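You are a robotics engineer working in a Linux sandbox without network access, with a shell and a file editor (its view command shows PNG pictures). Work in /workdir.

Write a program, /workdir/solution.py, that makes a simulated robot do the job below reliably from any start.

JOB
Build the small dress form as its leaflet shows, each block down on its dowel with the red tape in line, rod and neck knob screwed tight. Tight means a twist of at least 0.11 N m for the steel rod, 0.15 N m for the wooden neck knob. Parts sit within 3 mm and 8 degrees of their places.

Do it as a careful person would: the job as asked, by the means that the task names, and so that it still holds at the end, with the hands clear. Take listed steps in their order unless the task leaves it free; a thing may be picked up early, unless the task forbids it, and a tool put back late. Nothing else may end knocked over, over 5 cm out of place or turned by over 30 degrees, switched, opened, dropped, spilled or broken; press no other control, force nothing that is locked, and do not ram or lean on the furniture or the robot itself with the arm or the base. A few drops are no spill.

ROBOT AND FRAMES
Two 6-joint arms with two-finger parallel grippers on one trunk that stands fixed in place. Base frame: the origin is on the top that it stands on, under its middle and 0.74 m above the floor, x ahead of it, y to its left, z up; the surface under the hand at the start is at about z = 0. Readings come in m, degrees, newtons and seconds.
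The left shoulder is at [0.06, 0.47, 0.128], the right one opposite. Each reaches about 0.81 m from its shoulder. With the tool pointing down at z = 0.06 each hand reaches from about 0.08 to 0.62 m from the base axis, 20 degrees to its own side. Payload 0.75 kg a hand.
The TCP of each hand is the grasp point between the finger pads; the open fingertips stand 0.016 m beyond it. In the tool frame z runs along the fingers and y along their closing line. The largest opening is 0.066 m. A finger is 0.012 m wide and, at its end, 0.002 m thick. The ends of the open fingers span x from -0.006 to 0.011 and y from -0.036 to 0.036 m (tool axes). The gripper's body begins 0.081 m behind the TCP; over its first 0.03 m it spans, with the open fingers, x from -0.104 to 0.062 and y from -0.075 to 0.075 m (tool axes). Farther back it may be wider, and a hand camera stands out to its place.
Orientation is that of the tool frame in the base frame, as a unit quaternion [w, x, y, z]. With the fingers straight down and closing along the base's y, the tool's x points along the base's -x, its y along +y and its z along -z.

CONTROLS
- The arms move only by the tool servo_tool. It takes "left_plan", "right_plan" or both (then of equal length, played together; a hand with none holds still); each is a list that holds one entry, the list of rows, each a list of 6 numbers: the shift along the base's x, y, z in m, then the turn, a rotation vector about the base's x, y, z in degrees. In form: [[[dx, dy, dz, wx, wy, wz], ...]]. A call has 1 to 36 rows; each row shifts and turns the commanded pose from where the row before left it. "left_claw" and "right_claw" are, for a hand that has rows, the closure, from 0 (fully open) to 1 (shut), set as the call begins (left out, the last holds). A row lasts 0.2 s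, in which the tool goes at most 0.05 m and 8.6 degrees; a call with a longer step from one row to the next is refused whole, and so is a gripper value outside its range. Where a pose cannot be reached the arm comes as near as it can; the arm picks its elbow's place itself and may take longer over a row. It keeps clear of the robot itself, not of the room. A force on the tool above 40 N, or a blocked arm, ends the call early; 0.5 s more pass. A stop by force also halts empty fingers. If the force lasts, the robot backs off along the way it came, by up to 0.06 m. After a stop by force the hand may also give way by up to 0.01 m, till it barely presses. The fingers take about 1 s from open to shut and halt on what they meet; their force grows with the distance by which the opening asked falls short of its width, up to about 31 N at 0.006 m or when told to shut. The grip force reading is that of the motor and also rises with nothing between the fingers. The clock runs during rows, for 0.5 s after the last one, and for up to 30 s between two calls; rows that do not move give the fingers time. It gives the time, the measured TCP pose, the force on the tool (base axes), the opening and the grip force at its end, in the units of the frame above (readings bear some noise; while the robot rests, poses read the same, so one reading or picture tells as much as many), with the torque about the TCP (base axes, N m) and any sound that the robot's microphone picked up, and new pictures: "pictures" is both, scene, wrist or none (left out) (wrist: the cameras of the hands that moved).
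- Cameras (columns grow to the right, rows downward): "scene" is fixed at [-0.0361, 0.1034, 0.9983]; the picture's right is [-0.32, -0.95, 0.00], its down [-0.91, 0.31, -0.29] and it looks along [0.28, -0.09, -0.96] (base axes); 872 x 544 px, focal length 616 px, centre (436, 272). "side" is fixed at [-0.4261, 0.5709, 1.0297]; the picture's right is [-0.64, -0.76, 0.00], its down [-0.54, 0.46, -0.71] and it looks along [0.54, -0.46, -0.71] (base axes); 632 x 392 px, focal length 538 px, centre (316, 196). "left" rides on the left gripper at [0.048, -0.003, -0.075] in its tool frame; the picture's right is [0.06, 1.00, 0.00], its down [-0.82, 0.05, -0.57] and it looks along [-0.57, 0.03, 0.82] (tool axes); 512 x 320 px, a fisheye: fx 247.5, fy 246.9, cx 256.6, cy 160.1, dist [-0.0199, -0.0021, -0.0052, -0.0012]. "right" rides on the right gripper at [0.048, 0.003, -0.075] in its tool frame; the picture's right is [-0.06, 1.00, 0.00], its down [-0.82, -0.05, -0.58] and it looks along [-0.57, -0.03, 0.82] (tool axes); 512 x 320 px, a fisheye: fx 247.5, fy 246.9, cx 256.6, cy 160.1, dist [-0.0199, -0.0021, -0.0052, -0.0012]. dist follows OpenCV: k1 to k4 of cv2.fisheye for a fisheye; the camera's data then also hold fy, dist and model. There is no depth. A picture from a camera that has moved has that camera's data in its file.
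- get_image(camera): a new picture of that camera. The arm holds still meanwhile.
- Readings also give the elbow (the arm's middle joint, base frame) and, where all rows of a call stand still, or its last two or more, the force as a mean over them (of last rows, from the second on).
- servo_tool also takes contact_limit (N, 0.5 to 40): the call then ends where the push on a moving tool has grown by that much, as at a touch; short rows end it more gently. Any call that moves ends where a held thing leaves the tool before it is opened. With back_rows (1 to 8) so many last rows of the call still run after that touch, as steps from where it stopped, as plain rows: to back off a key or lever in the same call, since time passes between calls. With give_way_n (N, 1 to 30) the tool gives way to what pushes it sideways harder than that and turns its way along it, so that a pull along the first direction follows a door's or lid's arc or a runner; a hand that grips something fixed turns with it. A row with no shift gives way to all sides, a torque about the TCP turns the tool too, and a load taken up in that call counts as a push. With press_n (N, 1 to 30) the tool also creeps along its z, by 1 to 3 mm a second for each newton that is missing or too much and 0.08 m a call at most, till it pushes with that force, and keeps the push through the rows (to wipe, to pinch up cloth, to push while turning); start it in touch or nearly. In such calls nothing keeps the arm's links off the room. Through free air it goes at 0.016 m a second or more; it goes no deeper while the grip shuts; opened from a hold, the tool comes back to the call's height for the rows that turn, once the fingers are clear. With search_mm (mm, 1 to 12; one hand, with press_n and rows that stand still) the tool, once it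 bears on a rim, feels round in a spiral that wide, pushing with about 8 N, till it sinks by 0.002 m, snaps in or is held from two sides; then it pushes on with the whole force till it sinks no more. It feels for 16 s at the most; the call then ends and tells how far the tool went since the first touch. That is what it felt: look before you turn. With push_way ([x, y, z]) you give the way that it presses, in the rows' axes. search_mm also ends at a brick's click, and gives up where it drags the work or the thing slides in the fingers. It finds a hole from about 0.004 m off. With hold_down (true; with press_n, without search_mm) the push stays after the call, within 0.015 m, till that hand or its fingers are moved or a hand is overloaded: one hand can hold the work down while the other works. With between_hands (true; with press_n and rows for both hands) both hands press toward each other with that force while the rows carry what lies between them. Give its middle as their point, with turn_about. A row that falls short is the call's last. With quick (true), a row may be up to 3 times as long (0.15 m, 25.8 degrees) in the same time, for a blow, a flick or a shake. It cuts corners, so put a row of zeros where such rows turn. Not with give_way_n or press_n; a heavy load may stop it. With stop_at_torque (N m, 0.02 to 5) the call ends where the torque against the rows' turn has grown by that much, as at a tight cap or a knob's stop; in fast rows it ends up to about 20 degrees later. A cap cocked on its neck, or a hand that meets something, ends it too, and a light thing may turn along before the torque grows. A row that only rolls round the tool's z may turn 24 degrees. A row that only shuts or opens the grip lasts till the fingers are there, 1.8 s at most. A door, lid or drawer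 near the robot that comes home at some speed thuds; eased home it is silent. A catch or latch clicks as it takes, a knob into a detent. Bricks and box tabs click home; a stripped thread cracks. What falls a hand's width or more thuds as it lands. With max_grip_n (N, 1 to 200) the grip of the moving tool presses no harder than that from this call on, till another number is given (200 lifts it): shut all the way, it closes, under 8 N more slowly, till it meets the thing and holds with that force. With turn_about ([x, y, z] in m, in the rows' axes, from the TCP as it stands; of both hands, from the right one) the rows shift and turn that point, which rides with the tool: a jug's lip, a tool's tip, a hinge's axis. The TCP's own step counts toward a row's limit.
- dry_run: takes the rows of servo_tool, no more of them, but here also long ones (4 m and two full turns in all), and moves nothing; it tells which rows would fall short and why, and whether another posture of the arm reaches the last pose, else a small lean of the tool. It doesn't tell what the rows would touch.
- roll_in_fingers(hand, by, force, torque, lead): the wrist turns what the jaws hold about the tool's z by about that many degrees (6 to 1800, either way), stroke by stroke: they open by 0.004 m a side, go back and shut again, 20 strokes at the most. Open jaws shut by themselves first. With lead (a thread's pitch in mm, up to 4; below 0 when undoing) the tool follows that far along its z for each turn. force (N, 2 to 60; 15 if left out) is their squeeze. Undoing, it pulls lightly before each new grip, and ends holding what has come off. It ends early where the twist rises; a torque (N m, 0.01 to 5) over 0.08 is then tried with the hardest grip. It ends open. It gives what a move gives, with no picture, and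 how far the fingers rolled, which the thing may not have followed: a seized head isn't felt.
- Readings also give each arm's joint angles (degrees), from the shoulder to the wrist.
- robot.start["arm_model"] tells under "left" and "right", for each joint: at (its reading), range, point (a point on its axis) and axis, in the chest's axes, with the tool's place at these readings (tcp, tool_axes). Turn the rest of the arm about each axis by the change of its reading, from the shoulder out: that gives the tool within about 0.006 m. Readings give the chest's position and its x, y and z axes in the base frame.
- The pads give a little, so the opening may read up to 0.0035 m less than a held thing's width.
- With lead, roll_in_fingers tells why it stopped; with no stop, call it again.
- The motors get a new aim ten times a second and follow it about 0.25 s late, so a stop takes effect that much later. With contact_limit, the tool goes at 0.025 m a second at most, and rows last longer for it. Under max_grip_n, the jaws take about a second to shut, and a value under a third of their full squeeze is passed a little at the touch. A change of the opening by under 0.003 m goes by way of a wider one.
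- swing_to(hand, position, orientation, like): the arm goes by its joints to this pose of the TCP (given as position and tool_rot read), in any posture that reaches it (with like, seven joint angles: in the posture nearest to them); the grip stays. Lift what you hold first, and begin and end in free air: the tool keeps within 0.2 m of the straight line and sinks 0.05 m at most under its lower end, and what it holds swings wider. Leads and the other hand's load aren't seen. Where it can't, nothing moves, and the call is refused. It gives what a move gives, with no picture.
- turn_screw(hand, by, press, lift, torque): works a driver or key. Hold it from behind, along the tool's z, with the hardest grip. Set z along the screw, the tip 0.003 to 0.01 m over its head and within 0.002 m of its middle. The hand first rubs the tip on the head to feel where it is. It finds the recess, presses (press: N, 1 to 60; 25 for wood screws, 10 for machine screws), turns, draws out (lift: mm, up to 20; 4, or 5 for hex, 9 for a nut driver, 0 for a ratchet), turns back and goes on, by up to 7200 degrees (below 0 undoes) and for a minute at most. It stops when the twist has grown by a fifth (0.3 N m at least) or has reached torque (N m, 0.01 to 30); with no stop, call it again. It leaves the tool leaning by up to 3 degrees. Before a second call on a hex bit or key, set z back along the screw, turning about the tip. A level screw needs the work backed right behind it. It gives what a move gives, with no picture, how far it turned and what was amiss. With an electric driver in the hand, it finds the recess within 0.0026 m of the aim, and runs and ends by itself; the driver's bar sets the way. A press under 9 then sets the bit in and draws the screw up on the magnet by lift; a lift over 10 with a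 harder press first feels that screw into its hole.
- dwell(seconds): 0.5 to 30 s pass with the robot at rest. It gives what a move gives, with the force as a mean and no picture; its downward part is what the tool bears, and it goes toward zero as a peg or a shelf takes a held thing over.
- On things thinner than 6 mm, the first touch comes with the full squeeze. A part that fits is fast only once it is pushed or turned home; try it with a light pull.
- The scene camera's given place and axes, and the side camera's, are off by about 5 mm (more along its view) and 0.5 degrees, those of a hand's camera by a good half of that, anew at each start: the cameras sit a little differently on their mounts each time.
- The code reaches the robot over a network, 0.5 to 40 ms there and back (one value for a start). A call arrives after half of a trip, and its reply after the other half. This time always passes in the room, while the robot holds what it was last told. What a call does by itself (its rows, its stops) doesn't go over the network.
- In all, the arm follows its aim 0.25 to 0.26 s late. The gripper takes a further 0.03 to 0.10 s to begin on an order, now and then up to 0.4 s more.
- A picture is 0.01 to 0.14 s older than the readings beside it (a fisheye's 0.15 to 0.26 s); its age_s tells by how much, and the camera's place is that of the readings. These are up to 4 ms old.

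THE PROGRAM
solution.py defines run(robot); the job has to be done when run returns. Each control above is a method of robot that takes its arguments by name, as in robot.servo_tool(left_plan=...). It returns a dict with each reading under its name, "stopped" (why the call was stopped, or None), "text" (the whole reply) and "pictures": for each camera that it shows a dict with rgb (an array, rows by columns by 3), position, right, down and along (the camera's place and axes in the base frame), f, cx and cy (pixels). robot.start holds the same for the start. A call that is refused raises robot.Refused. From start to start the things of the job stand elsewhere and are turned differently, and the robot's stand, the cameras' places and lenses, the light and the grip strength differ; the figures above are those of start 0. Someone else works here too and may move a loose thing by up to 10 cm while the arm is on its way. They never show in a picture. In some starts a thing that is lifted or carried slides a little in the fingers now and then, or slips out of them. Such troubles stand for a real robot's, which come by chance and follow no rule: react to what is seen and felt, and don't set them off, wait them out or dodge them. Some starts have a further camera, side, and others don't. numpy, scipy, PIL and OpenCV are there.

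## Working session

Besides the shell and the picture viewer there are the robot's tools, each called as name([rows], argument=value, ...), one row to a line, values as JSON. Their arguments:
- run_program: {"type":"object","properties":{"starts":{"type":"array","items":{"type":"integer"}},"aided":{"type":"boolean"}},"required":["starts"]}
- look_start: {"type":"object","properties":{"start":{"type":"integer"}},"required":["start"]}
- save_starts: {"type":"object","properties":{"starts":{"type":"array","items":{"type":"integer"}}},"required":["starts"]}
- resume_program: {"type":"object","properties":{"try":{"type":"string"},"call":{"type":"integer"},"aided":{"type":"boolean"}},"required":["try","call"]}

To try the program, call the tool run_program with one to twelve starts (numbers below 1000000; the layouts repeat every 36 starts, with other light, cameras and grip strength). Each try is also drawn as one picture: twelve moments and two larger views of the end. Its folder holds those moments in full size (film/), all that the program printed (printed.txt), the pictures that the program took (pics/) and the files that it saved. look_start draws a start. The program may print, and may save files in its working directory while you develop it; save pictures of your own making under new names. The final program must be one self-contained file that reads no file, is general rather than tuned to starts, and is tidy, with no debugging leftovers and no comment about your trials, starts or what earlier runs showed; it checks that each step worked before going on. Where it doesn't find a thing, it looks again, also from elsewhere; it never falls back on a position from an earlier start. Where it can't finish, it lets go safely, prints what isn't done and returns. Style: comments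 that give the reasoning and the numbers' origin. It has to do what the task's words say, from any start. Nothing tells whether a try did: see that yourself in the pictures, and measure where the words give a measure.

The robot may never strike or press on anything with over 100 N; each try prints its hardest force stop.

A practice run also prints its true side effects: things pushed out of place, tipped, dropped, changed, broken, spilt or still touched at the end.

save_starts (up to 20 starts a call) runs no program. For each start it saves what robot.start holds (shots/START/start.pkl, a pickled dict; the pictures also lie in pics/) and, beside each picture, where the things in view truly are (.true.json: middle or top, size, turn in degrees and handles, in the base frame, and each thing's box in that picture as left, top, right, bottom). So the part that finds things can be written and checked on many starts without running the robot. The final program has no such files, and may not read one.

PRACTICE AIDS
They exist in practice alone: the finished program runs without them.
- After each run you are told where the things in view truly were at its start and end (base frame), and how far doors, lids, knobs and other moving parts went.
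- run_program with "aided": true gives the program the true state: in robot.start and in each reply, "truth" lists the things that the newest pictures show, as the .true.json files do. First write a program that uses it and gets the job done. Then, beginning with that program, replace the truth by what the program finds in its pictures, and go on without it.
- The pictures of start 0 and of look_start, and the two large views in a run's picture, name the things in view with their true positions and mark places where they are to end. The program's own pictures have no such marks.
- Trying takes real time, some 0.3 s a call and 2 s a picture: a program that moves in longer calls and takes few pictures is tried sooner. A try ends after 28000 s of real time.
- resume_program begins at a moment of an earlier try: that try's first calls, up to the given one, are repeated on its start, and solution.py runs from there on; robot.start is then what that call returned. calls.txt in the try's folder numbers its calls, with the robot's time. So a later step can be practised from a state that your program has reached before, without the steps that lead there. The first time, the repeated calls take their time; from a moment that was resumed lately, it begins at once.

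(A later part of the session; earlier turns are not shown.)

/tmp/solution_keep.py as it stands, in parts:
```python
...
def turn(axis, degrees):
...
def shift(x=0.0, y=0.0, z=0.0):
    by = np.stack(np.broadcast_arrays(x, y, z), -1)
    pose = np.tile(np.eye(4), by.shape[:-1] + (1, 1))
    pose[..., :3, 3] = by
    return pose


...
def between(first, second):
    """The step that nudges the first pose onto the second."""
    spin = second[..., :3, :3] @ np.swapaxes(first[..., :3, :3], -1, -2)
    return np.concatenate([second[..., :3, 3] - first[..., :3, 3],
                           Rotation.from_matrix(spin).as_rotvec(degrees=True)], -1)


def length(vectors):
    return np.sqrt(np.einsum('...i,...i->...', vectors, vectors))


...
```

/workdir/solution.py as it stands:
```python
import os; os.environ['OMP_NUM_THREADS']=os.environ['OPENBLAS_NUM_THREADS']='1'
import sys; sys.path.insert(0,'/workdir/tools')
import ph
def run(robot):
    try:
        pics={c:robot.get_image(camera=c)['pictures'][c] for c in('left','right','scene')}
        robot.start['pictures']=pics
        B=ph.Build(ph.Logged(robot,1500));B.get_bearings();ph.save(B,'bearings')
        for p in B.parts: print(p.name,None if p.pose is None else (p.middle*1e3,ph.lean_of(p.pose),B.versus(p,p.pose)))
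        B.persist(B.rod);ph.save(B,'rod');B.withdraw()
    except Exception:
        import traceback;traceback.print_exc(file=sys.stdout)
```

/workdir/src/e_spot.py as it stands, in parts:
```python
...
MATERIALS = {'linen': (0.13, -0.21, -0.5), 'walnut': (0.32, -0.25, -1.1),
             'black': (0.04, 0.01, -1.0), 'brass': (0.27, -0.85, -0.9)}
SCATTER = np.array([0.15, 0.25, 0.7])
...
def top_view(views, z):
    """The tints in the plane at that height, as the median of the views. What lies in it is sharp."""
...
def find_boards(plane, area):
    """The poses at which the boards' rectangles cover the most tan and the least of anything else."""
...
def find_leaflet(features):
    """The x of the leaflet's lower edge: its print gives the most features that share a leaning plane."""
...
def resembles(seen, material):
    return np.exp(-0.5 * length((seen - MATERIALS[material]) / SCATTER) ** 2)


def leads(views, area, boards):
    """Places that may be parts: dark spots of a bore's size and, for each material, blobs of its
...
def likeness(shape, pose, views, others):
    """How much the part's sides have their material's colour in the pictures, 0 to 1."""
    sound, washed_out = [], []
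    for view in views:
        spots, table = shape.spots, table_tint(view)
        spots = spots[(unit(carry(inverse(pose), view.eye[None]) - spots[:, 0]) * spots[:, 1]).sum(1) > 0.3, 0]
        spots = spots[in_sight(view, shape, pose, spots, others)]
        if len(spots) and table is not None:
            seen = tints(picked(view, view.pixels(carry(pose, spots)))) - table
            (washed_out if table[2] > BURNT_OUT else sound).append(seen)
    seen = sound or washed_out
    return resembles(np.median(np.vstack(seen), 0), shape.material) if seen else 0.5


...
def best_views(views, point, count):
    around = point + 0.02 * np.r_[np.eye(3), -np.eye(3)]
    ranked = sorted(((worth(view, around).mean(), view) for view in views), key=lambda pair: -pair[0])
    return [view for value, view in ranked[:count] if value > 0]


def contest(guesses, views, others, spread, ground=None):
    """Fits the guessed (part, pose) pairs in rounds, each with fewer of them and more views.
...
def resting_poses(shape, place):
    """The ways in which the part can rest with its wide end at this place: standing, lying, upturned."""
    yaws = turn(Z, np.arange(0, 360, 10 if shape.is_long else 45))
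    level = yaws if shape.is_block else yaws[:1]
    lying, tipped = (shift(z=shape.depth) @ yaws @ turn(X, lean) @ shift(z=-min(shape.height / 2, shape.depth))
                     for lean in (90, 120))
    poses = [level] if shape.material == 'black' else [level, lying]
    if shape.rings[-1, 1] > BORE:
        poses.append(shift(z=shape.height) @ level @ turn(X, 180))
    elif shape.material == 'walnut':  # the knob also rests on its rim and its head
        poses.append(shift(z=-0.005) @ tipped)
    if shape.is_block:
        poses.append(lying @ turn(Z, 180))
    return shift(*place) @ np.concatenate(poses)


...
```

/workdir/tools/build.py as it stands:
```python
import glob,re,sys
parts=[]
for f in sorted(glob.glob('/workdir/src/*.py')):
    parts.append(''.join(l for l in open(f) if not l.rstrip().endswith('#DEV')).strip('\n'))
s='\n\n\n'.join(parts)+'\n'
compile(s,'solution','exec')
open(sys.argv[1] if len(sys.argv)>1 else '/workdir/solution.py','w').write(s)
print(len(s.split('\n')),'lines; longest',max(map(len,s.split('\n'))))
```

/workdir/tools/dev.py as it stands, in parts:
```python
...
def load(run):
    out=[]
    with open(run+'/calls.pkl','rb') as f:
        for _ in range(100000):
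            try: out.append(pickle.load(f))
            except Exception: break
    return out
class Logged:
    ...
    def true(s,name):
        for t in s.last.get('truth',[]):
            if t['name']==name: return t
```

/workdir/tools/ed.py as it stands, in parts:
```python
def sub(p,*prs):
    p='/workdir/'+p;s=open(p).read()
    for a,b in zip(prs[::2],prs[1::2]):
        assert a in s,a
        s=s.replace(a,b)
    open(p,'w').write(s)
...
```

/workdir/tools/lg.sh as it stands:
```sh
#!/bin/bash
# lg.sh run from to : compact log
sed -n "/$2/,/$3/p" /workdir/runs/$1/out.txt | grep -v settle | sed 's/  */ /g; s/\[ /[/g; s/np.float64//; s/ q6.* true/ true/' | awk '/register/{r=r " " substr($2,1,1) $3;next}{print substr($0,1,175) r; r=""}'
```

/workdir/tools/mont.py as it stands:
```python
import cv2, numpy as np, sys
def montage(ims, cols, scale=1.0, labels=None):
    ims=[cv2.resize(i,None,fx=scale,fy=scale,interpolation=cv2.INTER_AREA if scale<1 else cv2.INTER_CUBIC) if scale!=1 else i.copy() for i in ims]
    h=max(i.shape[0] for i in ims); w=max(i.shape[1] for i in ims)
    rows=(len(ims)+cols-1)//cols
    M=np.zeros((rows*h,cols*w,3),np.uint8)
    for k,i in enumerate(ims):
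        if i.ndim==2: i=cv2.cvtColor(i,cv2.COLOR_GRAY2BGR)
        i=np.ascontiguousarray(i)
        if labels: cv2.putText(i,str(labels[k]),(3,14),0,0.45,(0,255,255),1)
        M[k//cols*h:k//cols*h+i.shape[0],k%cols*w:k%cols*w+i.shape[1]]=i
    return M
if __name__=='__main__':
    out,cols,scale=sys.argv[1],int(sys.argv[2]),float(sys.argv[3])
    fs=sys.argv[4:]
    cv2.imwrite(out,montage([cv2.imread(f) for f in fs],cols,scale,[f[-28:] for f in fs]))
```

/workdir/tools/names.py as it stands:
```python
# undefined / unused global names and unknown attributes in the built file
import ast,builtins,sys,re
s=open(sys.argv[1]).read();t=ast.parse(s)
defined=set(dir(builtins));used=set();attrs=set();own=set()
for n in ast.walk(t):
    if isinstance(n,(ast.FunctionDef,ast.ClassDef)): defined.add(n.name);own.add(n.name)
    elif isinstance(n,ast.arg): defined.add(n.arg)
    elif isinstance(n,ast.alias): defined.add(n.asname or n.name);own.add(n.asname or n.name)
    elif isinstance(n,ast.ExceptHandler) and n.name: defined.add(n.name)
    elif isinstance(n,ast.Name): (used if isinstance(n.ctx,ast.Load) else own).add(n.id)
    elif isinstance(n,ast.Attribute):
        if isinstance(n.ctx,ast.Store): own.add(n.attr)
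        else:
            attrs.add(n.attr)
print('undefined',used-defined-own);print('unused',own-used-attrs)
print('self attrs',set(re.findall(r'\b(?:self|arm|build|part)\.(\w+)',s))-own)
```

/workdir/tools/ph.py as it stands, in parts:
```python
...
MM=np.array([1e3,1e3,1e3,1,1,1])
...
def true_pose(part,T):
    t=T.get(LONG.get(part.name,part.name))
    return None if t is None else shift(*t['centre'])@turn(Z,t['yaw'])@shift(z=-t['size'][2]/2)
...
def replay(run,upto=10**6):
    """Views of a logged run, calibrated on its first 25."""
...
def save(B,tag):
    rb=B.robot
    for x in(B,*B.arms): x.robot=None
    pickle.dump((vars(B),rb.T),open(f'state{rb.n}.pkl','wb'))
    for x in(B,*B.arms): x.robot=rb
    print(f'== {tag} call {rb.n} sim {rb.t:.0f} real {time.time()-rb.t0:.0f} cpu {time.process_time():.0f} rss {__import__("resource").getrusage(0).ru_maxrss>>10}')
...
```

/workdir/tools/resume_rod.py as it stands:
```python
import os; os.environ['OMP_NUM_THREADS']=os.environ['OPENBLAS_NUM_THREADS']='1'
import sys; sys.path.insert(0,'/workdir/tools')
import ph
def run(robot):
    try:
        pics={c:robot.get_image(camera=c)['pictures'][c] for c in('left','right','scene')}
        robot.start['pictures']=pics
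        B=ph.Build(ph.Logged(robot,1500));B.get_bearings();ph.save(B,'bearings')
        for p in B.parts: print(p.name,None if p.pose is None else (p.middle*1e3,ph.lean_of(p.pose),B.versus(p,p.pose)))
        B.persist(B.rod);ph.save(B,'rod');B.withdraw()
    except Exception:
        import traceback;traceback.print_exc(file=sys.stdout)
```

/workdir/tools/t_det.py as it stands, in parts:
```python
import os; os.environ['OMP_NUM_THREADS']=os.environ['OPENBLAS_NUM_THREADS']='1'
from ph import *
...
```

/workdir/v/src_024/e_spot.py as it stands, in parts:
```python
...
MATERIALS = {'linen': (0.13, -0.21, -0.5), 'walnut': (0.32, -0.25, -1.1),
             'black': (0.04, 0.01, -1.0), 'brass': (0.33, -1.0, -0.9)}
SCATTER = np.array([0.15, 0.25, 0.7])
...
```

```bash
cd /workdir/tools; cat > t_rod2.py <<'EOF'
import os; os.environ['OMP_NUM_THREADS']=os.environ['OPENBLAS_NUM_THREADS']='1'
from ph import *
np.set_printoptions(precision=0)
for n in sys.argv[1:]:
    B,V=replay(n,90);V=V[:25];T=V[-1].truth;rod=B.parts[1]
    lx=find_leaflet(B.points)
    area=(TABLE_GRID[...,0]>.01)&(TABLE_GRID[...,0]<lx+.0)&(length(TABLE_GRID)>.06)&(np.hypot(TABLE_GRID[...,0]-.06,abs(TABLE_GRID[...,1])-.47)>.115)
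    pl=top_view(V,.012);bo=find_boards(pl,area)
    p=true_pose(rod,T);W=best_views(V,p[:3,3],9)
    p,s=max((fit(rod.shape,shift(x,y)@p,W,[.003]*3+[1]*3) for x in(-.006,0,.006) for y in(-.003,.003)),key=lambda r:r[1])
    o=f'{n} true {s:.2f}'
    for col in((0.33,-1.0,-0.9),(0.27,-0.85,-0.9)):
        MATERIALS['brass']=col
        bl=leads(V,area,bo)[1]['brass'];k=np.argmin([length((b-p[:3,3])[:2]) for b in bl]);pc=bl[k]
        W=best_views(V,pc,9)
        r=max(contest([(rod,q) for q in resting_poses(rod.shape,pc)],W,[],.005,bo+[TABLE]),key=lambda r:r[0])
        o+=f' | lead {k}/{len(bl)} {(pc-p[:3,3])*1e3} {r[0]:.2f} {between(p,r[2])*MM} like {likeness(rod.shape,p,W,[]):.2f}'
    print(o)
EOF
(python3 t_rod2.py $(sed -n '1~2p' /tmp/list) > /tmp/d1.txt 2>&1 &  python3 t_rod2.py $(sed -n '2~2p' /tmp/list) > /tmp/d2.txt 2>&1; wait); cat /tmp/d1.txt /tmp/d2.txt | sed 's/  */ /g; s/\. / /g; s/-0 /0 /g; s/\.\]/]/g'
```

```text
015_start26 true 0.68 | lead 0/1 [ 4 -4 3] 0.66 [ 0 0 0 0 0 -90] like 0.86 | lead 0/1 [ 7 -10 3] 0.23 [-11 5 11 16 87 -17] like 0.49
015_start29 true 0.66 | lead 0/1 [ 3 -6 -2] 0.65 [ 0 0 0 0 -1 -93] like 0.98 | lead 0/2 [ 6 -12 -2] 0.39 [ 2 -8 -5 1 0 -93] like 0.73
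015_start4 true 0.70 | lead 0/1 [ 6 -7 2] 0.68 [ 0 0 0 0 0 -90] like 0.92 | lead 0/2 [ 6 -13 2] 0.63 [ 0 0 0 0 0 -90] like 0.61
015_start6 true 0.68 | lead 0/1 [ 2 -4 -2] 0.66 [ 0 0 0 0 0 -89] like 0.93 | lead 0/2 [ 2 -10 -2] 0.65 [ 0 0 0 0 0 -89] like 0.86
022_start36 true 0.66 | lead 0/1 [ 3 -5 0] 0.66 [ 0 0 0 0 0 -87] like 0.97 | lead 0/2 [ 6 -8 0] 0.63 [ 0 0 0 0 0 -87] like 0.78
022_start39 true 0.69 | lead 0/1 [ 2 -8 -2] 0.67 [ 0 0 0 0 0 -90] like 0.89 | lead 0/2 [ 5 -14 -2] 0.65 [ 0 0 0 0 0 -90] like 0.78
022_start45 true 0.66 | lead 0/1 [ 4 -7 -1] 0.64 [ 0 0 0 0 0 -89] like 0.95 | lead 0/2 [ 4 -13 -1] 0.63 [ 0 0 0 0 0 -89] like 0.83
022_start47 true 0.65 | lead 0/1 [ 3 -2 -2] 0.65 [ 0 0 0 1 0 -90] like 0.97 | lead 0/2 [ 3 -8 -2] 0.62 [ 0 0 0 1 0 -90] like 0.78
023_start38 true 0.65 | lead 0/1 [ 1 -3 -0] 0.64 [ 0 0 0 0 0 -90] like 0.94 | lead 0/1 [ 4 -9 -0] 0.63 [ 0 0 0 0 0 -90] like 0.86
023_start42 true 0.66 | lead 0/1 [ 2 -4 -1] 0.66 [ 0 0 0 0 0 -89] like 0.97 | lead 0/1 [ 2 -10 -1] 0.63 [ 0 0 0 0 0 -89] like 0.82
023_start55 true 0.64 | lead 0/1 [ 2 -3 -0] 0.63 [ 0 0 0 0 0 -89] like 0.92 | lead 0/1 [ 2 -9 -0] 0.65 [ 0 0 0 0 0 -89] like 0.94
023_start62 true 0.67 | lead 0/1 [ 1 -2 3] 0.66 [ 0 0 0 -1 0 -90] like 0.92 | lead 0/1 [ 4 -8 3] 0.65 [ 0 0 0 -1 0 -90] like 0.69
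023_start65 true 0.64 | lead 0/1 [ 5 -9 -1] 0.63 [ 0 0 0 0 -1 -93] like 0.95 | lead 0/2 [ 8 -12 -1] 0.58 [ 0 0 0 0 -1 -93] like 0.61
023_start67 true 0.69 | lead 0/1 [ 2 -9 -2] 0.65 [ 0 0 0 0 0 -90] like 0.80 | lead 0/1 [ 5 -15 -2] 0.67 [ 0 0 0 0 0 -90] like 0.91
015_start28 true 0.65 | lead 0/1 [ 2 -3 2] 0.63 [ 0 0 0 -1 0 -90] like 0.89 | lead 0/3 [ 5 -6 2] 0.64 [ 0 0 0 -1 0 -90] like 0.95
015_start35 true 0.69 | lead 0/1 [ 6 -9 1] 0.65 [ 0 0 0 0 0 -90] like 0.80 | lead 0/2 [ 6 -12 1] 0.58 [ 0 0 0 0 0 -90] like 0.42
015_start5 true 0.64 | lead 0/1 [ 0 -1 -0] 0.63 [ 0 0 0 0 0 -90] like 0.92 | lead 0/3 [ 0 -1 -0] 0.63 [ 0 0 0 0 0 -90] like 0.95
015_start8 true 0.65 | lead 0/1 [ 1 -7 -1] 0.63 [ 0 0 0 0 0 -90] like 0.88 | lead 0/2 [ 4 -10 -1] 0.63 [ 0 0 0 0 0 -90] like 0.85
022_start37 true 0.67 | lead 0/1 [3 0 3] 0.66 [ 0 0 0 -1 0 -90] like 0.96 | lead 0/2 [ 6 -3 3] 0.64 [ 0 0 0 -1 0 -90] like 0.79
022_start44 true 0.66 | lead 0/1 [ 2 -4 -1] 0.64 [ 0 0 0 0 0 -90] like 0.86 | lead 0/2 [ 5 -10 -1] 0.64 [ 0 0 0 0 0 -90] like 0.86
022_start46 true 0.66 | lead 0/1 [ 1 -1 4] 0.65 [ 0 0 0 -1 0 -90] like 0.95 | lead 0/3 [ 4 -7 4] 0.61 [ 0 0 0 -1 0 -90] like 0.67
022_start50 true 0.60 | lead 0/1 [ 1 -4 1] 0.57 [ 0 0 0 -1 0 -90] like 0.84 | lead 0/2 [ 4 -7 1] 0.57 [ 0 0 0 -1 0 -90] like 0.89
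023_start41 true 0.66 | lead 0/1 [ 1 -7 -1] 0.65 [ 0 0 0 0 0 -90] like 0.92 | lead 0/3 [ 4 -13 -1] 0.63 [ 0 0 0 0 0 -90] like 0.70
023_start53 true 0.64 | lead 0/1 [ 3 -5 2] 0.63 [ 0 0 0 -1 0 -90] like 0.95 | lead 0/2 [ 6 -8 2] 0.58 [ 0 0 0 -1 0 -90] like 0.59
023_start57 true 0.70 | lead 0/1 [3 0 0] 0.69 [ 0 0 0 0 0 -99] like 0.96 | lead 0/1 [ 3 -3 0] 0.65 [ 0 0 0 0 0 -99] like 0.70
023_start64 true 0.68 | lead 0/1 [ 2 -3 2] 0.67 [ 0 0 0 -1 0 -90] like 0.92 | lead 0/2 [ 5 -9 2] 0.67 [ 0 0 0 -1 0 -90] like 0.91
023_start66 true 0.66 | lead 0/1 [ 1 -10 -2] 0.54 [ -1 1 1 2 3 -94] like 0.96 | lead 0/1 [ 1 -16 -2] 0.49 [ -1 1 1 2 3 -94] like 0.67
023_start71 true 0.63 | lead 0/1 [ 3 -9 1] 0.49 [ 0 1 0 1 3 -90] like 0.97 | lead 0/2 [ 6 -12 1] 0.45 [ 0 1 0 1 3 -90] like 0.72
```

```bash
cd /workdir/tools; python3 - <<'EOF'
from ed import *
sub('src/e_spot.py',"'brass': (0.27, -0.85, -0.9)}","'brass': (0.33, -1.0, -0.9)}",
'''    seen = sound or washed_out
    return resembles(np.median(np.vstack(seen), 0), shape.material) if seen else 0.5
''','''    if not sound + washed_out:
        return 0.5
    lenience = 3 if shape.material == 'brass' else 1  # it mirrors the ground that it is on
    return min(1, lenience * resembles(np.median(np.vstack(sound or washed_out), 0), shape.material))
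''',
'''    if shape.is_block:
        poses.append(lying @ turn(Z, 180))
''','''    elif shape.is_long:  # slanting views smear the upright socket's blob by up to 10 mm
        poses.append(yaws[::6] @ shift(0.007))
    if shape.is_block:
        poses.append(lying @ turn(Z, 180))
''')
EOF
sed -i 's/for col in((0.33,-1.0,-0.9),(0.27,-0.85,-0.9))/for col in((0.33,-1.0,-0.9),)/' t_rod2.py
python3 t_rod2.py 023_start66 023_start71 015_start26| sed 's/  */ /g'; python3 t_rod.py | sed -n 2,8p; cp resume_rod.py ../solution.py
```

```text
023_start66 true 0.66 | lead 0/1 [ 1. -10. -2.] 0.66 [-0. 0. 0. -1. -0. 86.] like 1.00
023_start71 true 0.63 | lead 0/1 [ 3. -9. 1.] 0.64 [-0. 0. -0. 0. -0. 30.] like 1.00
015_start26 true 0.68 | lead 0/1 [ 4. -4. 3.] 0.68 [ 0. 0. -0. 1. -0. 150.] like 1.00
[[-81. -54.   0.]]
[-0.08 -0.05  0.  ]
0.43 [-90.25 -51.8   15.07] [ 0.98 -0.21 -0.03] 1
0.42 [-90.21 -51.64  15.38] [ 0.98 -0.21 -0.04] 0.9712519193660105
0.21 [-66.62 -56.1   16.04] [-1.    0.01 -0.05] 1
0.18 [-89.88 -51.15  16.03] [ 0.89 -0.44 -0.07] 1
scene 0.43 0.53
```

resume_program(try="024_start84", call=129, aided=true)

```text
start 84: the program ran to its end; ended at 894 s after 357 calls; force stops 0; side effects: none; picture: runs/028_start84/film.png
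truly, at the start (base frame, m): dress form foot middle [0.249, -0.033, 0.017], turned -91.0 degrees; turned wooden riser middle [0.283, 0.107, 0.016], turned -19.0 degrees; hip block middle [0.326, 0.195, 0.035], turned -84.0 degrees; high hip block middle [0.191, 0.329, 0.032], turned -98.0 degrees; waist block middle [0.086, 0.228, 0.028], turned -7.0 degrees; bust block middle [0.323, 0.317, 0.039], turned -94.0 degrees; shoulder block middle [0.213, 0.2, 0.031], turned 38.0 degrees; neck piece middle [0.117, -0.142, 0.009], turned 31.0 degrees; steel rod middle [0.325, -0.251, 0.149], turned 88.0 degrees; wooden neck knob middle [0.225, -0.328, 0.015], turned -29.0 degrees; dress form leaflet middle [0.475, 0.005, 0.133], turned -90.0 degrees; green t-shirt middle [0.483, 0.354, 0.029], its own corners (two of the hem, then the upper outer ends) [[0.503, 0.402, 0.002], [0.497, 0.336, 0.001], [0.503, 0.268, 0.001], [0.445, 0.419, 0.001]], the middle of its top edge [0.468, 0.299, 0.022], 20% lying open; stem board middle [0.257, -0.199, 0.012], turned -92.0 degrees; block board middle [0.24, 0.255, 0.006], turned -90.0 degrees; orange t-shirt middle [0.493, -0.344, 0.029], its own corners (two of the hem, then the upper outer ends) [[0.473, -0.392, 0.002], [0.479, -0.326, 0.001], [0.473, -0.258, 0.001], [0.531, -0.409, 0.001]], the middle of its top edge [0.508, -0.289, 0.022], 20% lying open; purple shorts middle [0.315, 0.634, 0.022], its own corners (two of the hem, then the upper outer ends) [[0.292, 0.578, 0.002], [0.297, 0.687, 0.001], [0.32, 0.681, 0.015], [0.342, 0.673, 0.001]], the middle of its top edge [0.299, 0.72, 0.024], 29% lying open
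truly, at the end (base frame, m): dress form foot middle [0.169, 0.063, 0.017], turned -103.0 degrees; turned wooden riser middle [0.283, 0.107, 0.016], turned -19.0 degrees; hip block middle [0.326, 0.195, 0.035], turned -84.0 degrees; high hip block middle [0.191, 0.329, 0.032], turned -98.0 degrees; waist block middle [0.086, 0.228, 0.028], turned -7.0 degrees; bust block middle [0.323, 0.317, 0.039], turned -94.0 degrees; shoulder block middle [0.213, 0.2, 0.031], turned 38.0 degrees; neck piece middle [0.117, -0.142, 0.009], turned 31.0 degrees; steel rod middle [0.169, 0.063, 0.159], turned 152.0 degrees; wooden neck knob middle [0.225, -0.328, 0.015], turned -29.0 degrees; green t-shirt middle [0.483, 0.354, 0.029], its own corners (two of the hem, then the upper outer ends) [[0.503, 0.402, 0.002], [0.497, 0.336, 0.001], [0.503, 0.268, 0.001], [0.445, 0.419, 0.001]], the middle of its top edge [0.468, 0.299, 0.022], 20% lying open; orange t-shirt middle [0.493, -0.344, 0.029], its own corners (two of the hem, then the upper outer ends) [[0.473, -0.392, 0.002], [0.479, -0.326, 0.001], [0.473, -0.258, 0.001], [0.531, -0.409, 0.001]], the middle of its top edge [0.508, -0.289, 0.022], 20% lying open; purple shorts middle [0.315, 0.634, 0.022], its own corners (two of the hem, then the upper outer ends) [[0.292, 0.578, 0.002], [0.297, 0.687, 0.001], [0.32, 0.681, 0.015], [0.342, 0.673, 0.001]], the middle of its top edge [0.299, 0.72, 0.024], 29% lying open; block board middle [0.24, 0.255, 0.006], turned -90.0 degrees
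```

```bash
cd /workdir; bash tools/lg.sh 028_start84 . zzzz | head -130
```

```text
 refit rod 0.48 [0.6 3.1 -5.6 -0.3 -1.3 -0.8]
 refit riser 0.51 [-0.6 -0.1 -0. -0.2 1.4 -0. ]
 refit hip block 0.53 [0.2 0.5 -0.2 0.3 -0.2 0.2]
 refit high hip block 0.57 [-0.5 0.4 0. 0.8 1.1 -0.1]
 refit waist block 0.52 [0. 0.1 0.3 -0. -0.2 0.3]
 refit bust block 0.53 [-0.3 1.1 -0. 1.4 0.7 0.5]
 refit shoulder block 0.54 [-0.5 0.4 -0. 1.2 1.5 -0.5]
 refit neck piece 0.56 [-0.4 0.4 -0. 1.6 1.7 0. ]
 refit neck knob 0.48 [1.1 0.9 -0.8 8.4 -9.2 -0.7]
== bearings call 80 sim 400 real 162 cpu 34 rss 245
foot (array([183.6, 58.4, 18.8]), (1.5057594867824324), 'vs truth [-0.1 -0.4 -0. ] yaw 0 tilt 2/0')
rod (array([44.1, -79.8, 7.3]), (90.38988805928199), 'vs truth [3.3 1.4 -3.5] yaw -0 tilt 90/92')
riser (array([290.3, 109.7, 17.7]), (0.0), 'vs truth [-0.5 -0.1 -0.1] yaw 0 tilt 0/0')
hip block (array([331.3, 197.4, 34.5]), (1.2074182697257333e-06), 'vs truth [-2.4 -0.4 1.7] yaw -0 tilt 0/0')
high hip block (array([196. , 330.3, 29.6]), (0.0), 'vs truth [-2.7 -1.5 -0.2] yaw 1 tilt 0/0')
waist block (array([94.3, 228.7, 25.2]), (11.852125310460648), 'vs truth [-0.2 -2.1 -0.6] yaw 1 tilt 12/11')
bust block (array([332.9, 319. , 37. ]), (0.0), 'vs truth [2.2 -0.7 0.2] yaw 1 tilt 0/0')
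shoulder block (array([219.4, 202.5, 33. ]), (1.4787793334710982e-06), 'vs truth [-1.4 -0.3 0.2] yaw 0 tilt 0/0')
neck piece (array([125.4, -138.7, 11.9]), (0.0), 'vs truth [0.7 0.6 1.1] yaw -0 tilt 0/0')
neck knob (array([233.5, -323.8, 17.3]), (0.0), 'vs truth [0.8 1.4 0.5] yaw 0 tilt 0/0')
 track 0.68 [-0.3 -1.4 -1.2 -0. -0. 0.2]
 foot [183.5 57.3 0.6] [183.5 57.3 0.6] [430.7 430.7] [151.5 151.5] 0.011
 shove rod right [44.1 -79.8 9. ] [-0.3 -0.9 0. ] -6.0 151.0
 refit riser 0.55 [-0.4 0.1 0.8 -0. 0. -0. ]
 refit hip block 0.57 [-0.4 0.1 0.8 -0. -0. -0.2]
 refit high hip block 0.64 [0.6 0.3 0.4 0. 0. -0.5]
 refit waist block 0.54 [0.4 -0.1 0.3 0.8 -0.5 -1.9]
 refit bust block 0.57 [-0.1 0.3 0.2 0. 0. -1. ]
 refit shoulder block 0.56 [-0.1 0.4 0.5 0. 0. 1. ]
 refit neck piece 0.64 [-0.4 -0.1 0. -0. 0. -0. ]
 refit neck knob 0.59 [-0.5 0. 0. -0. 0. -0. ]
 refit rod 0.57 [-0.4 0.8 -1.8 -0. -0.3 -0.2]
 refit riser 0.55 [-0. -0. 0.1 -0. -0. -0. ]
 refit hip block 0.57 [-0. -0. 0.1 -0. 0. -0. ]
 refit high hip block 0.64 [0. -0. 0. -0. -0. -0.]
 refit waist block 0.54 [-0. -0. 0. -0. -0. 0.]
 refit bust block 0.57 [0. 0. -0. 0. -0. -0.]
 refit shoulder block 0.56 [-0. 0. 0. 0. 0. 0.1]
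 refit neck piece 0.64 [-0. 0. 0. 0. 0. -0.]
 refit neck knob 0.59 [-0. 0. 0. -0. -0. -0.]
 dislodge rod 1 -0.73 0.01 91.0
 refit rod 0.56 [0.9 -0.1 -2.7 -0.2 -1.9 0.4]
 gripped rod 0.0094 0.01 [0.5 -0.4 -0.2 -0.1 0.1 0.2]
 aside rod 0 [246. -78. 0.]
 own rod 0.6 [3.1 -0.7 -1.5 -0.4 -3.4 -0.2]
 plumb vs truth [-0.4 -0.2 2. ] yaw -0 tilt 3/3
 own rod 0.59 [-0.5 -0.1 -0.5 0. 0.2 0.1]
 plumb vs truth [-0.4 -0.5 1.7] yaw -0 tilt 0/0
 steer [0.6 2.8 5.2 0.8 0.1 -0.4] [1.2, -1.5, 4.9]
 refit rod 0.68 [0.1 -1.3 3.9 0. -0. 0. ]
 fetch rod left 38.0 [246.7 -75.5 3.9] 0.0 (array([84., 138., 0.]), (0.0))
 refit rod 0.66 [0. -0.8 -0.6 -0. 0. -0. ]
 gripped rod 0.0089 0.01 [-1.9 -0.9 -0.2 -0.1 -0. -0.2]
 own rod 0.7 [3.1 5.2 -2.4 -0.2 -0.1 0. ]
 plumb vs truth [-0.9 3.1 -0.7] yaw -0 tilt 0/0
 steer [1.2 -2.6 3.1 -0.4 -0.2 -0.1] [-0.3, 0.0, 2.7]
 refit rod 0.62 [-2.3 -4.1 2.2 0. -0. 0. ]
 fetch rod left 0.0 [83. 130.7 2.2] 0.0 None
 refit rod 0.37 [-1.8 1.4 -0.3 0. -0. 0. ]
 gripped rod 0.0093 0.01 [0.4 0.6 -0.7 0.1 -0.1 0.1]
 own rod 0.6 [-0.5 0.6 -0.6 0.1 0.3 0. ]
 hold rod 4 [0.4 -0.5 -1.3 -0. -0.2 -0. ] vs truth [-1.2 -1. 0.3] yaw -0 tilt 0/1 l0.79 s0.84 r0.82 r0.75
 steer [-1.4 -1.8 1.3 -0.4 -0.1 -0.2] [1.6, -3.5, 0.3]
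 down sunk 4.2 [-1.5 0.3 251.3] true [0. 0.] z 0.03 yaw 162.0 tilt 0 rod 162.0 foot -93.0 0
 steer [-1.7 -1.9 3.8 -0.4 -0.1 -0.2] [-0.9, 0.8, 2.9]
 rolled [-2.4 0.2 250.2] true [1. 0.] z 0.029 yaw -146.0 tilt 0 rod -146.0 foot -93.0 0
 steer [-1.5 5.3 -7.4 1.2 0.4 -0.2] [-1.1, 3.6, -14.9]
 steer [-0.6 1.5 0.2 0.4 0.1 0.1] [0.4, -4.5, 0.1]
 track 0.5 [-0.4 -0. -0.1 0. -0. 7.1]
 stroke 628 False [-1.7 0.9 240.3] true [0. 0.] z 0.028 yaw -103.0 tilt 0 rod -103.0 foot -93.0 0
 track 0.53 [-1.2 -0.1 -0.2 -0. -0. -21.7]
 stroke 947 False [-1.1 0.4 241.1] true [0. 0.] z 0.026 yaw -60.0 tilt 0 rod -60.0 foot -94.0 0
 track 0.46 [0. 0.4 0.2 0. -0. 10.6]
 stroke 1266 False [-2.3 0.9 241.1] true [0. 0.] z 0.025 yaw -18.0 tilt 0 rod -18.0 foot -95.0 0
 track 0.47 [-1. 1.3 -1.1 -0. -0. 6.7]
 stroke 1586 False [-2.5 2.5 240.3] true [0. -1.] z 0.024 yaw 25.0 tilt 0 rod 25.0 foot -100.0 0
 track 0.49 [-1.4 3.3 -0.2 0. -0. 4.3]
 stroke 1905 False [-1.2 -0.7 241.2] true [0. 0.] z 0.023 yaw 66.0 tilt 0 rod 66.0 foot -100.0 0
 track 0.47 [-0.1 0.1 0.3 -0. -0. 1.7]
 stroke 2100 False [-2.7 1. 240.2] true [1. 1.] z 0.023 yaw -128.0 tilt 0 rod -128.0 foot -102.0 0
 track 0.7 [-1.9 3. 2.1 0. -0. 4.9]
 swing [0.05, 0.08, 0.06, 0.06, 0.03, 0.06, 0.05, 0.03] [2. -5.5 38.5] true [0. 0.] z 0.022 yaw -129.0 tilt 0 rod -129.0 foot -103.0 0
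 swing [0.1, 0.09, 0.08, 0.07, 0.12, 0.08, 0.1, 0.04] [0.5 -7.6 38.6] true [0. 0.] z 0.022 yaw -167.0 tilt 0 rod -167.0 foot -103.0 0
 swing [0.11, 0.11, 0.1, 0.14, 0.14, 0.18, 0.27, 0.28] [0.6 -7.3 39. ] true [0. 0.] z 0.022 yaw 152.0 tilt 0 rod 152.0 foot -103.0 0
 swing [0.41, 0.28, 0.24] [3.9 -5.3 39.4] true [0. 0.] z 0.022 yaw 152.0 tilt 0 rod 152.0 foot -103.0 0
The rod is tightened with 0.26 N m.
 track 0.74 [-1. 1.7 -0.9 0. -0. -1.6]
== rod call 353 sim 888 real 710 cpu 61 rss 300
```

```bash
cd /workdir; python3 - <<'EOF'
import json,glob
o=[]
for n in range(36):
    for f in glob.glob(f'shots/{n}/**/*scene*.true.json',recursive=True)[:1]:
        d=json.load(open(f)); d=d if isinstance(d,list) else d.get('things',d)
        g={t['name']:t for t in d}
        o.append((n,g.get('dress form foot',{}).get('yaw'),g.get('turned wooden riser',{}).get('yaw')))
print(o)
EOF
python3 -c "
from PIL import Image
im=Image.open('/workdir/runs/024_start84/pics/133_right.png').crop((0,0,260,160)).resize((780,480),Image.LANCZOS)
s=Image.open('/workdir/runs/024_start84/pics/338_scene.png').crop((280,0,540,215)).resize((1040,860),Image.LANCZOS)
o=Image.new('RGB',(1820,860));o.paste(s,(0,0));o.paste(im,(1040,0));o.save('/tmp/l.png')"; ls runs/00[2-5]*/ | head -40
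```

```text
[(0, 119.0, 57.0), (1, 130.0, 139.0), (2, -93.0, -30.0), (3, 164.0, -77.0), (4, 92.0, 173.0), (5, -56.0, -84.0), (6, 11.0, 140.0), (7, -68.0, -40.0), (8, -122.0, 89.0), (9, -90.0, -35.0), (10, -4.0, 147.0), (11, 60.0, -77.0), (12, -91.0, -19.0), (13, -101.0, -143.0), (14, 104.0, -161.0), (15, -77.0, 86.0), (16, -98.0, -163.0), (17, 93.0, -134.0), (18, -105.0, -126.0), (19, -76.0, 166.0), (20, 26.0, -76.0), (21, 7.0, 121.0), (22, 138.0, -7.0), (23, 37.0, -175.0), (24, -180.0, -46.0), (25, 64.0, -12.0), (26, -87.0, 152.0), (27, -46.0, -90.0), (28, 66.0, 118.0), (29, 6.0, 108.0), (30, -88.0, 118.0), (31, -64.0, -16.0), (32, -76.0, -113.0), (33, -162.0, 76.0), (34, -86.0, -94.0), (35, 3.0, 102.0)]
runs/003_start0/:
calls.txt
film
film.png
pics
printed.txt
solution.py

runs/004_start0/:
calls.txt
film
film.png
pics
printed.txt
solution.py

runs/005_start0/:
calls.txt
film
film.png
log.pkl
out.txt
pics
printed.txt
solution.py
```

View /tmp/l.png

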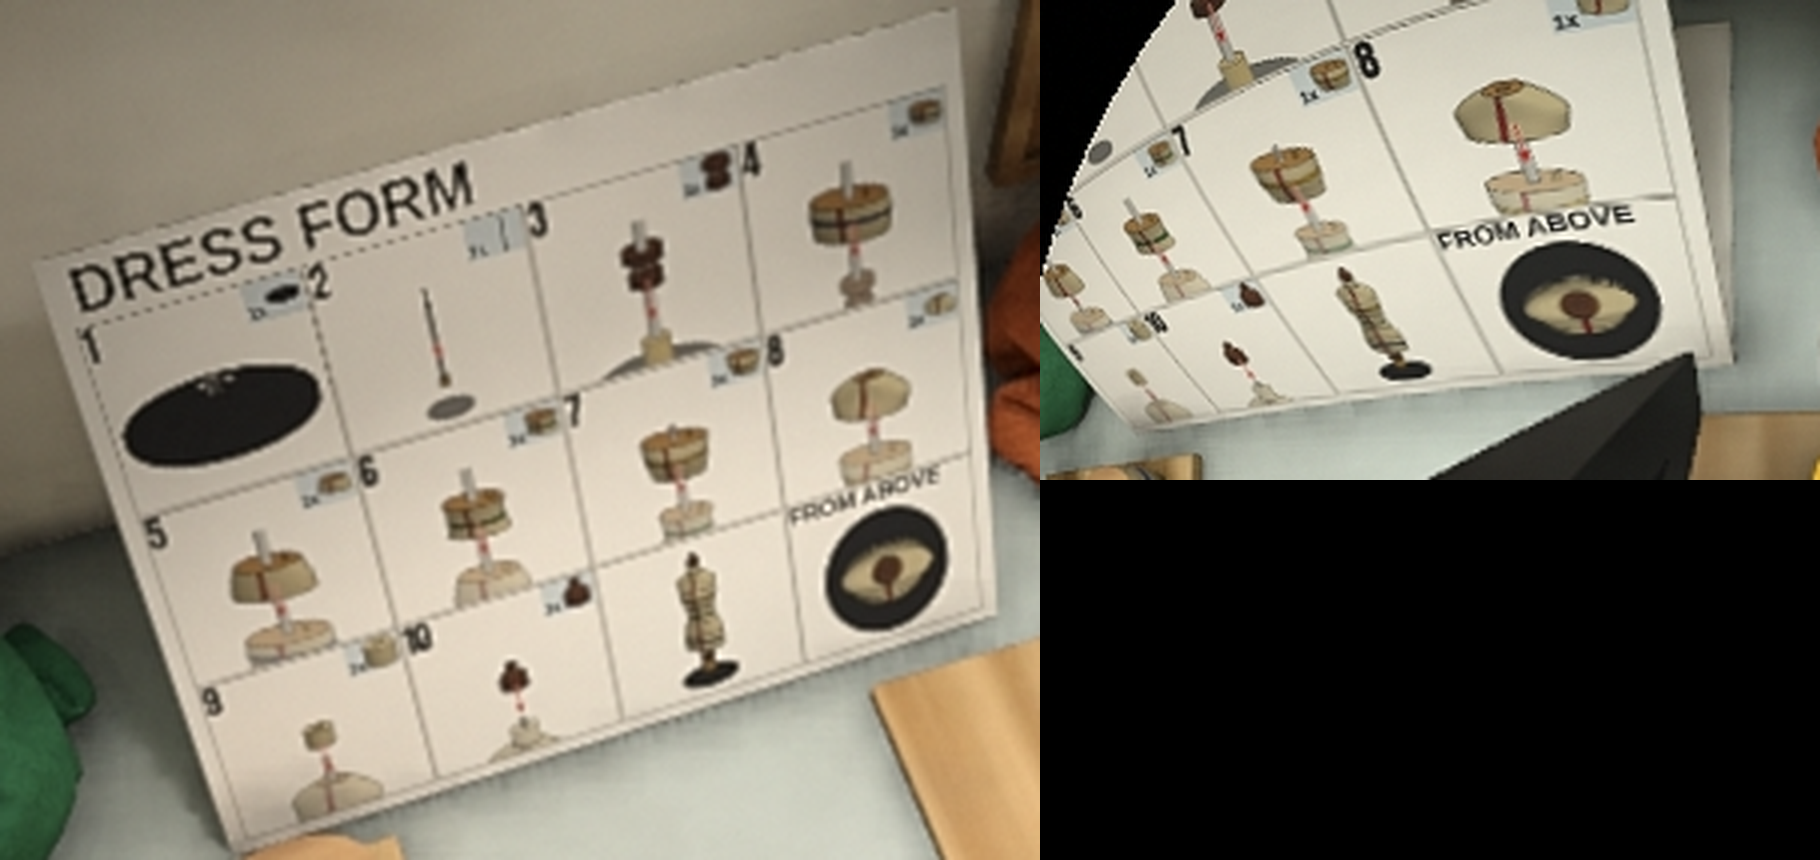

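```bash
cd /workdir; python3 tools/build.py; python3 tools/names.py solution.py; wc -l solution.py; awk 'length>120' solution.py | wc -l; grep -n "DEV\|snap\|versus" solution.py; cp solution.py v/solution_029.py; cp -r src v/src_029; diff v/solution_024.py solution.py
```

```text
2187 lines; longest 128
undefined set()
unused {'run', '_'}
self attrs set()
2186 solution.py
6
914c914
< TABLE_GRID = np.stack(np.meshgrid(np.arange(-0.06, 0.6, CELL), np.arange(-0.6, 0.6, CELL), 0.0,
---
> TABLE_GRID = np.stack(np.meshgrid(np.arange(-0.15, 0.6, CELL), np.arange(-0.6, 0.6, CELL), 0.0,
927a928
> BURNT_OUT = 5.53  # a table this bright (244 of 255) means that the picture's colours are washed out
937c938
<     points = TABLE_GRID[40:130:3, 70:330:3].reshape(-1, 3)
---
>     points = TABLE_GRID[70:160:3, 70:330:3].reshape(-1, 3)
956,957c957
<             burnt_out = table[2] > 5.53
<             weights.append(np.float32(worth(view, points) * (0.3 if burnt_out else 1)))
---
>             weights.append(np.float32(worth(view, points) * (0.3 if table[2] > BURNT_OUT else 1)))
1046c1046
<     seen = []
---
>     sound, washed_out = [], []
1052,1053c1052,1057
<             seen.append(tints(picked(view, view.pixels(carry(pose, spots)))) - table)
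<     return resembles(np.median(np.vstack(seen), 0), shape.material) if seen else 0.5
---
>             seen = tints(picked(view, view.pixels(carry(pose, spots)))) - table
>             (washed_out if table[2] > BURNT_OUT else sound).append(seen)
>     if not sound + washed_out:
>         return 0.5
>     lenience = 3 if shape.material == 'brass' else 1  # it mirrors the ground that it is on
>     return min(1, lenience * resembles(np.median(np.vstack(sound or washed_out), 0), shape.material))
1114a1119,1120
>     elif shape.is_long:  # slanting views smear the upright socket's blob by up to 10 mm
>         poses.append(yaws[::6] @ shift(0.007))
1363a1370
>         fixtures += [Solid(shift(-0.085, arm.shoulder[Y]), (0.12, 0.12, 0.1)) for arm in self.arms]
1372a1380,1381
>         if self.known() != self.parts:  # a part that is not known could be knocked over
>             self.survey(self.tour(swing=5), self.area)
1383c1392,1396
<         find_parts(self.parts, views, area, self.boards)
---
>         # Few pictures overlap behind the shoulders; false leads from there must not crowd out true ones.
>         ahead = TABLE_GRID[..., X] > 0.01
>         for strip in (area & ahead, area & ~ahead):
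>             if strip.any() and self.known() != self.parts:
>                 find_parts(self.parts, views, strip, self.boards)
1446,1448c1459,1461
<     def measure_hold(self, arm, view):
<         """Finds from the hand's own view how the part sits in the fingers, if that shows it. Where it
<         has slid, it has mostly swung between the pads."""
---
>     def measure_hold(self, arm, views):
>         """Finds how the part sits in the fingers, if the views show it. Where it has slid, it has
>         mostly swung between the pads; the longer it is, the closer the guesses have to be."""
1450,1451c1463,1465
<         fits = [fit(part.shape, pose, [view], [0.003] * 3 + [4] * 3, self.known(part))
<                 for pose in arm.tool @ turn(Y, [0, -10, 10, -22, 22, -38, 38]) @ arm.hold]
---
>         swings = np.arange(-39, 40, 3) if part.shape.is_long else [0, -10, 10, -22, 22, -38, 38]
>         fits = [fit(part.shape, pose, views, [0.003] * 3 + [4] * 3, self.known(part))
>                 for pose in arm.tool @ turn(Y, swings) @ arm.hold]
1555a1570,1587
>     def plumb(self, arm, pose):
>         """Brings the held rod into line over the pose. It topples if let go with a lean of 8 degrees,
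>         and the hand's own camera may look right along it, so the other hand looks on from two sides."""
>         for _ in range(4):
>             views = self.look(arm.camera, self.scene)
>             with contextlib.suppress(Trouble):
>                 while len(views) < 4:
>                     views += self.watch(arm.other, (pose @ shift(z=ROD_BALANCE))[:3, 3], views[2:])
>             self.park(arm.other)
>             self.check_grip(arm)
>             self.measure_hold(arm, views)
>             if lean_of(inverse(pose) @ arm.tool @ arm.hold) < 3:
>                 return
>             if not self.fits_through(arm, pose[None]):
>                 break
>             self.move(arm, shift(z=LIFT) @ pose @ inverse(arm.hold))
>         raise Trouble('the rod has slid too far in the fingers')
> 
1560,1562c1592,1597
<         self.measure_hold(arm, *self.look(arm.camera))
<         if not self.fits_through(arm, pose[None]):
<             arm.hold = planned
---
>         if part.shape.is_long:
>             self.plumb(arm, pose)
>         else:
>             self.measure_hold(arm, self.look(arm.camera))
>             if not self.fits_through(arm, pose[None]):
>                 arm.hold = planned  # a squat part that has swung rights itself on the table
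1758c1793
<         self.measure_hold(arm, views[0])
---
>         self.measure_hold(arm, views[:1])
```

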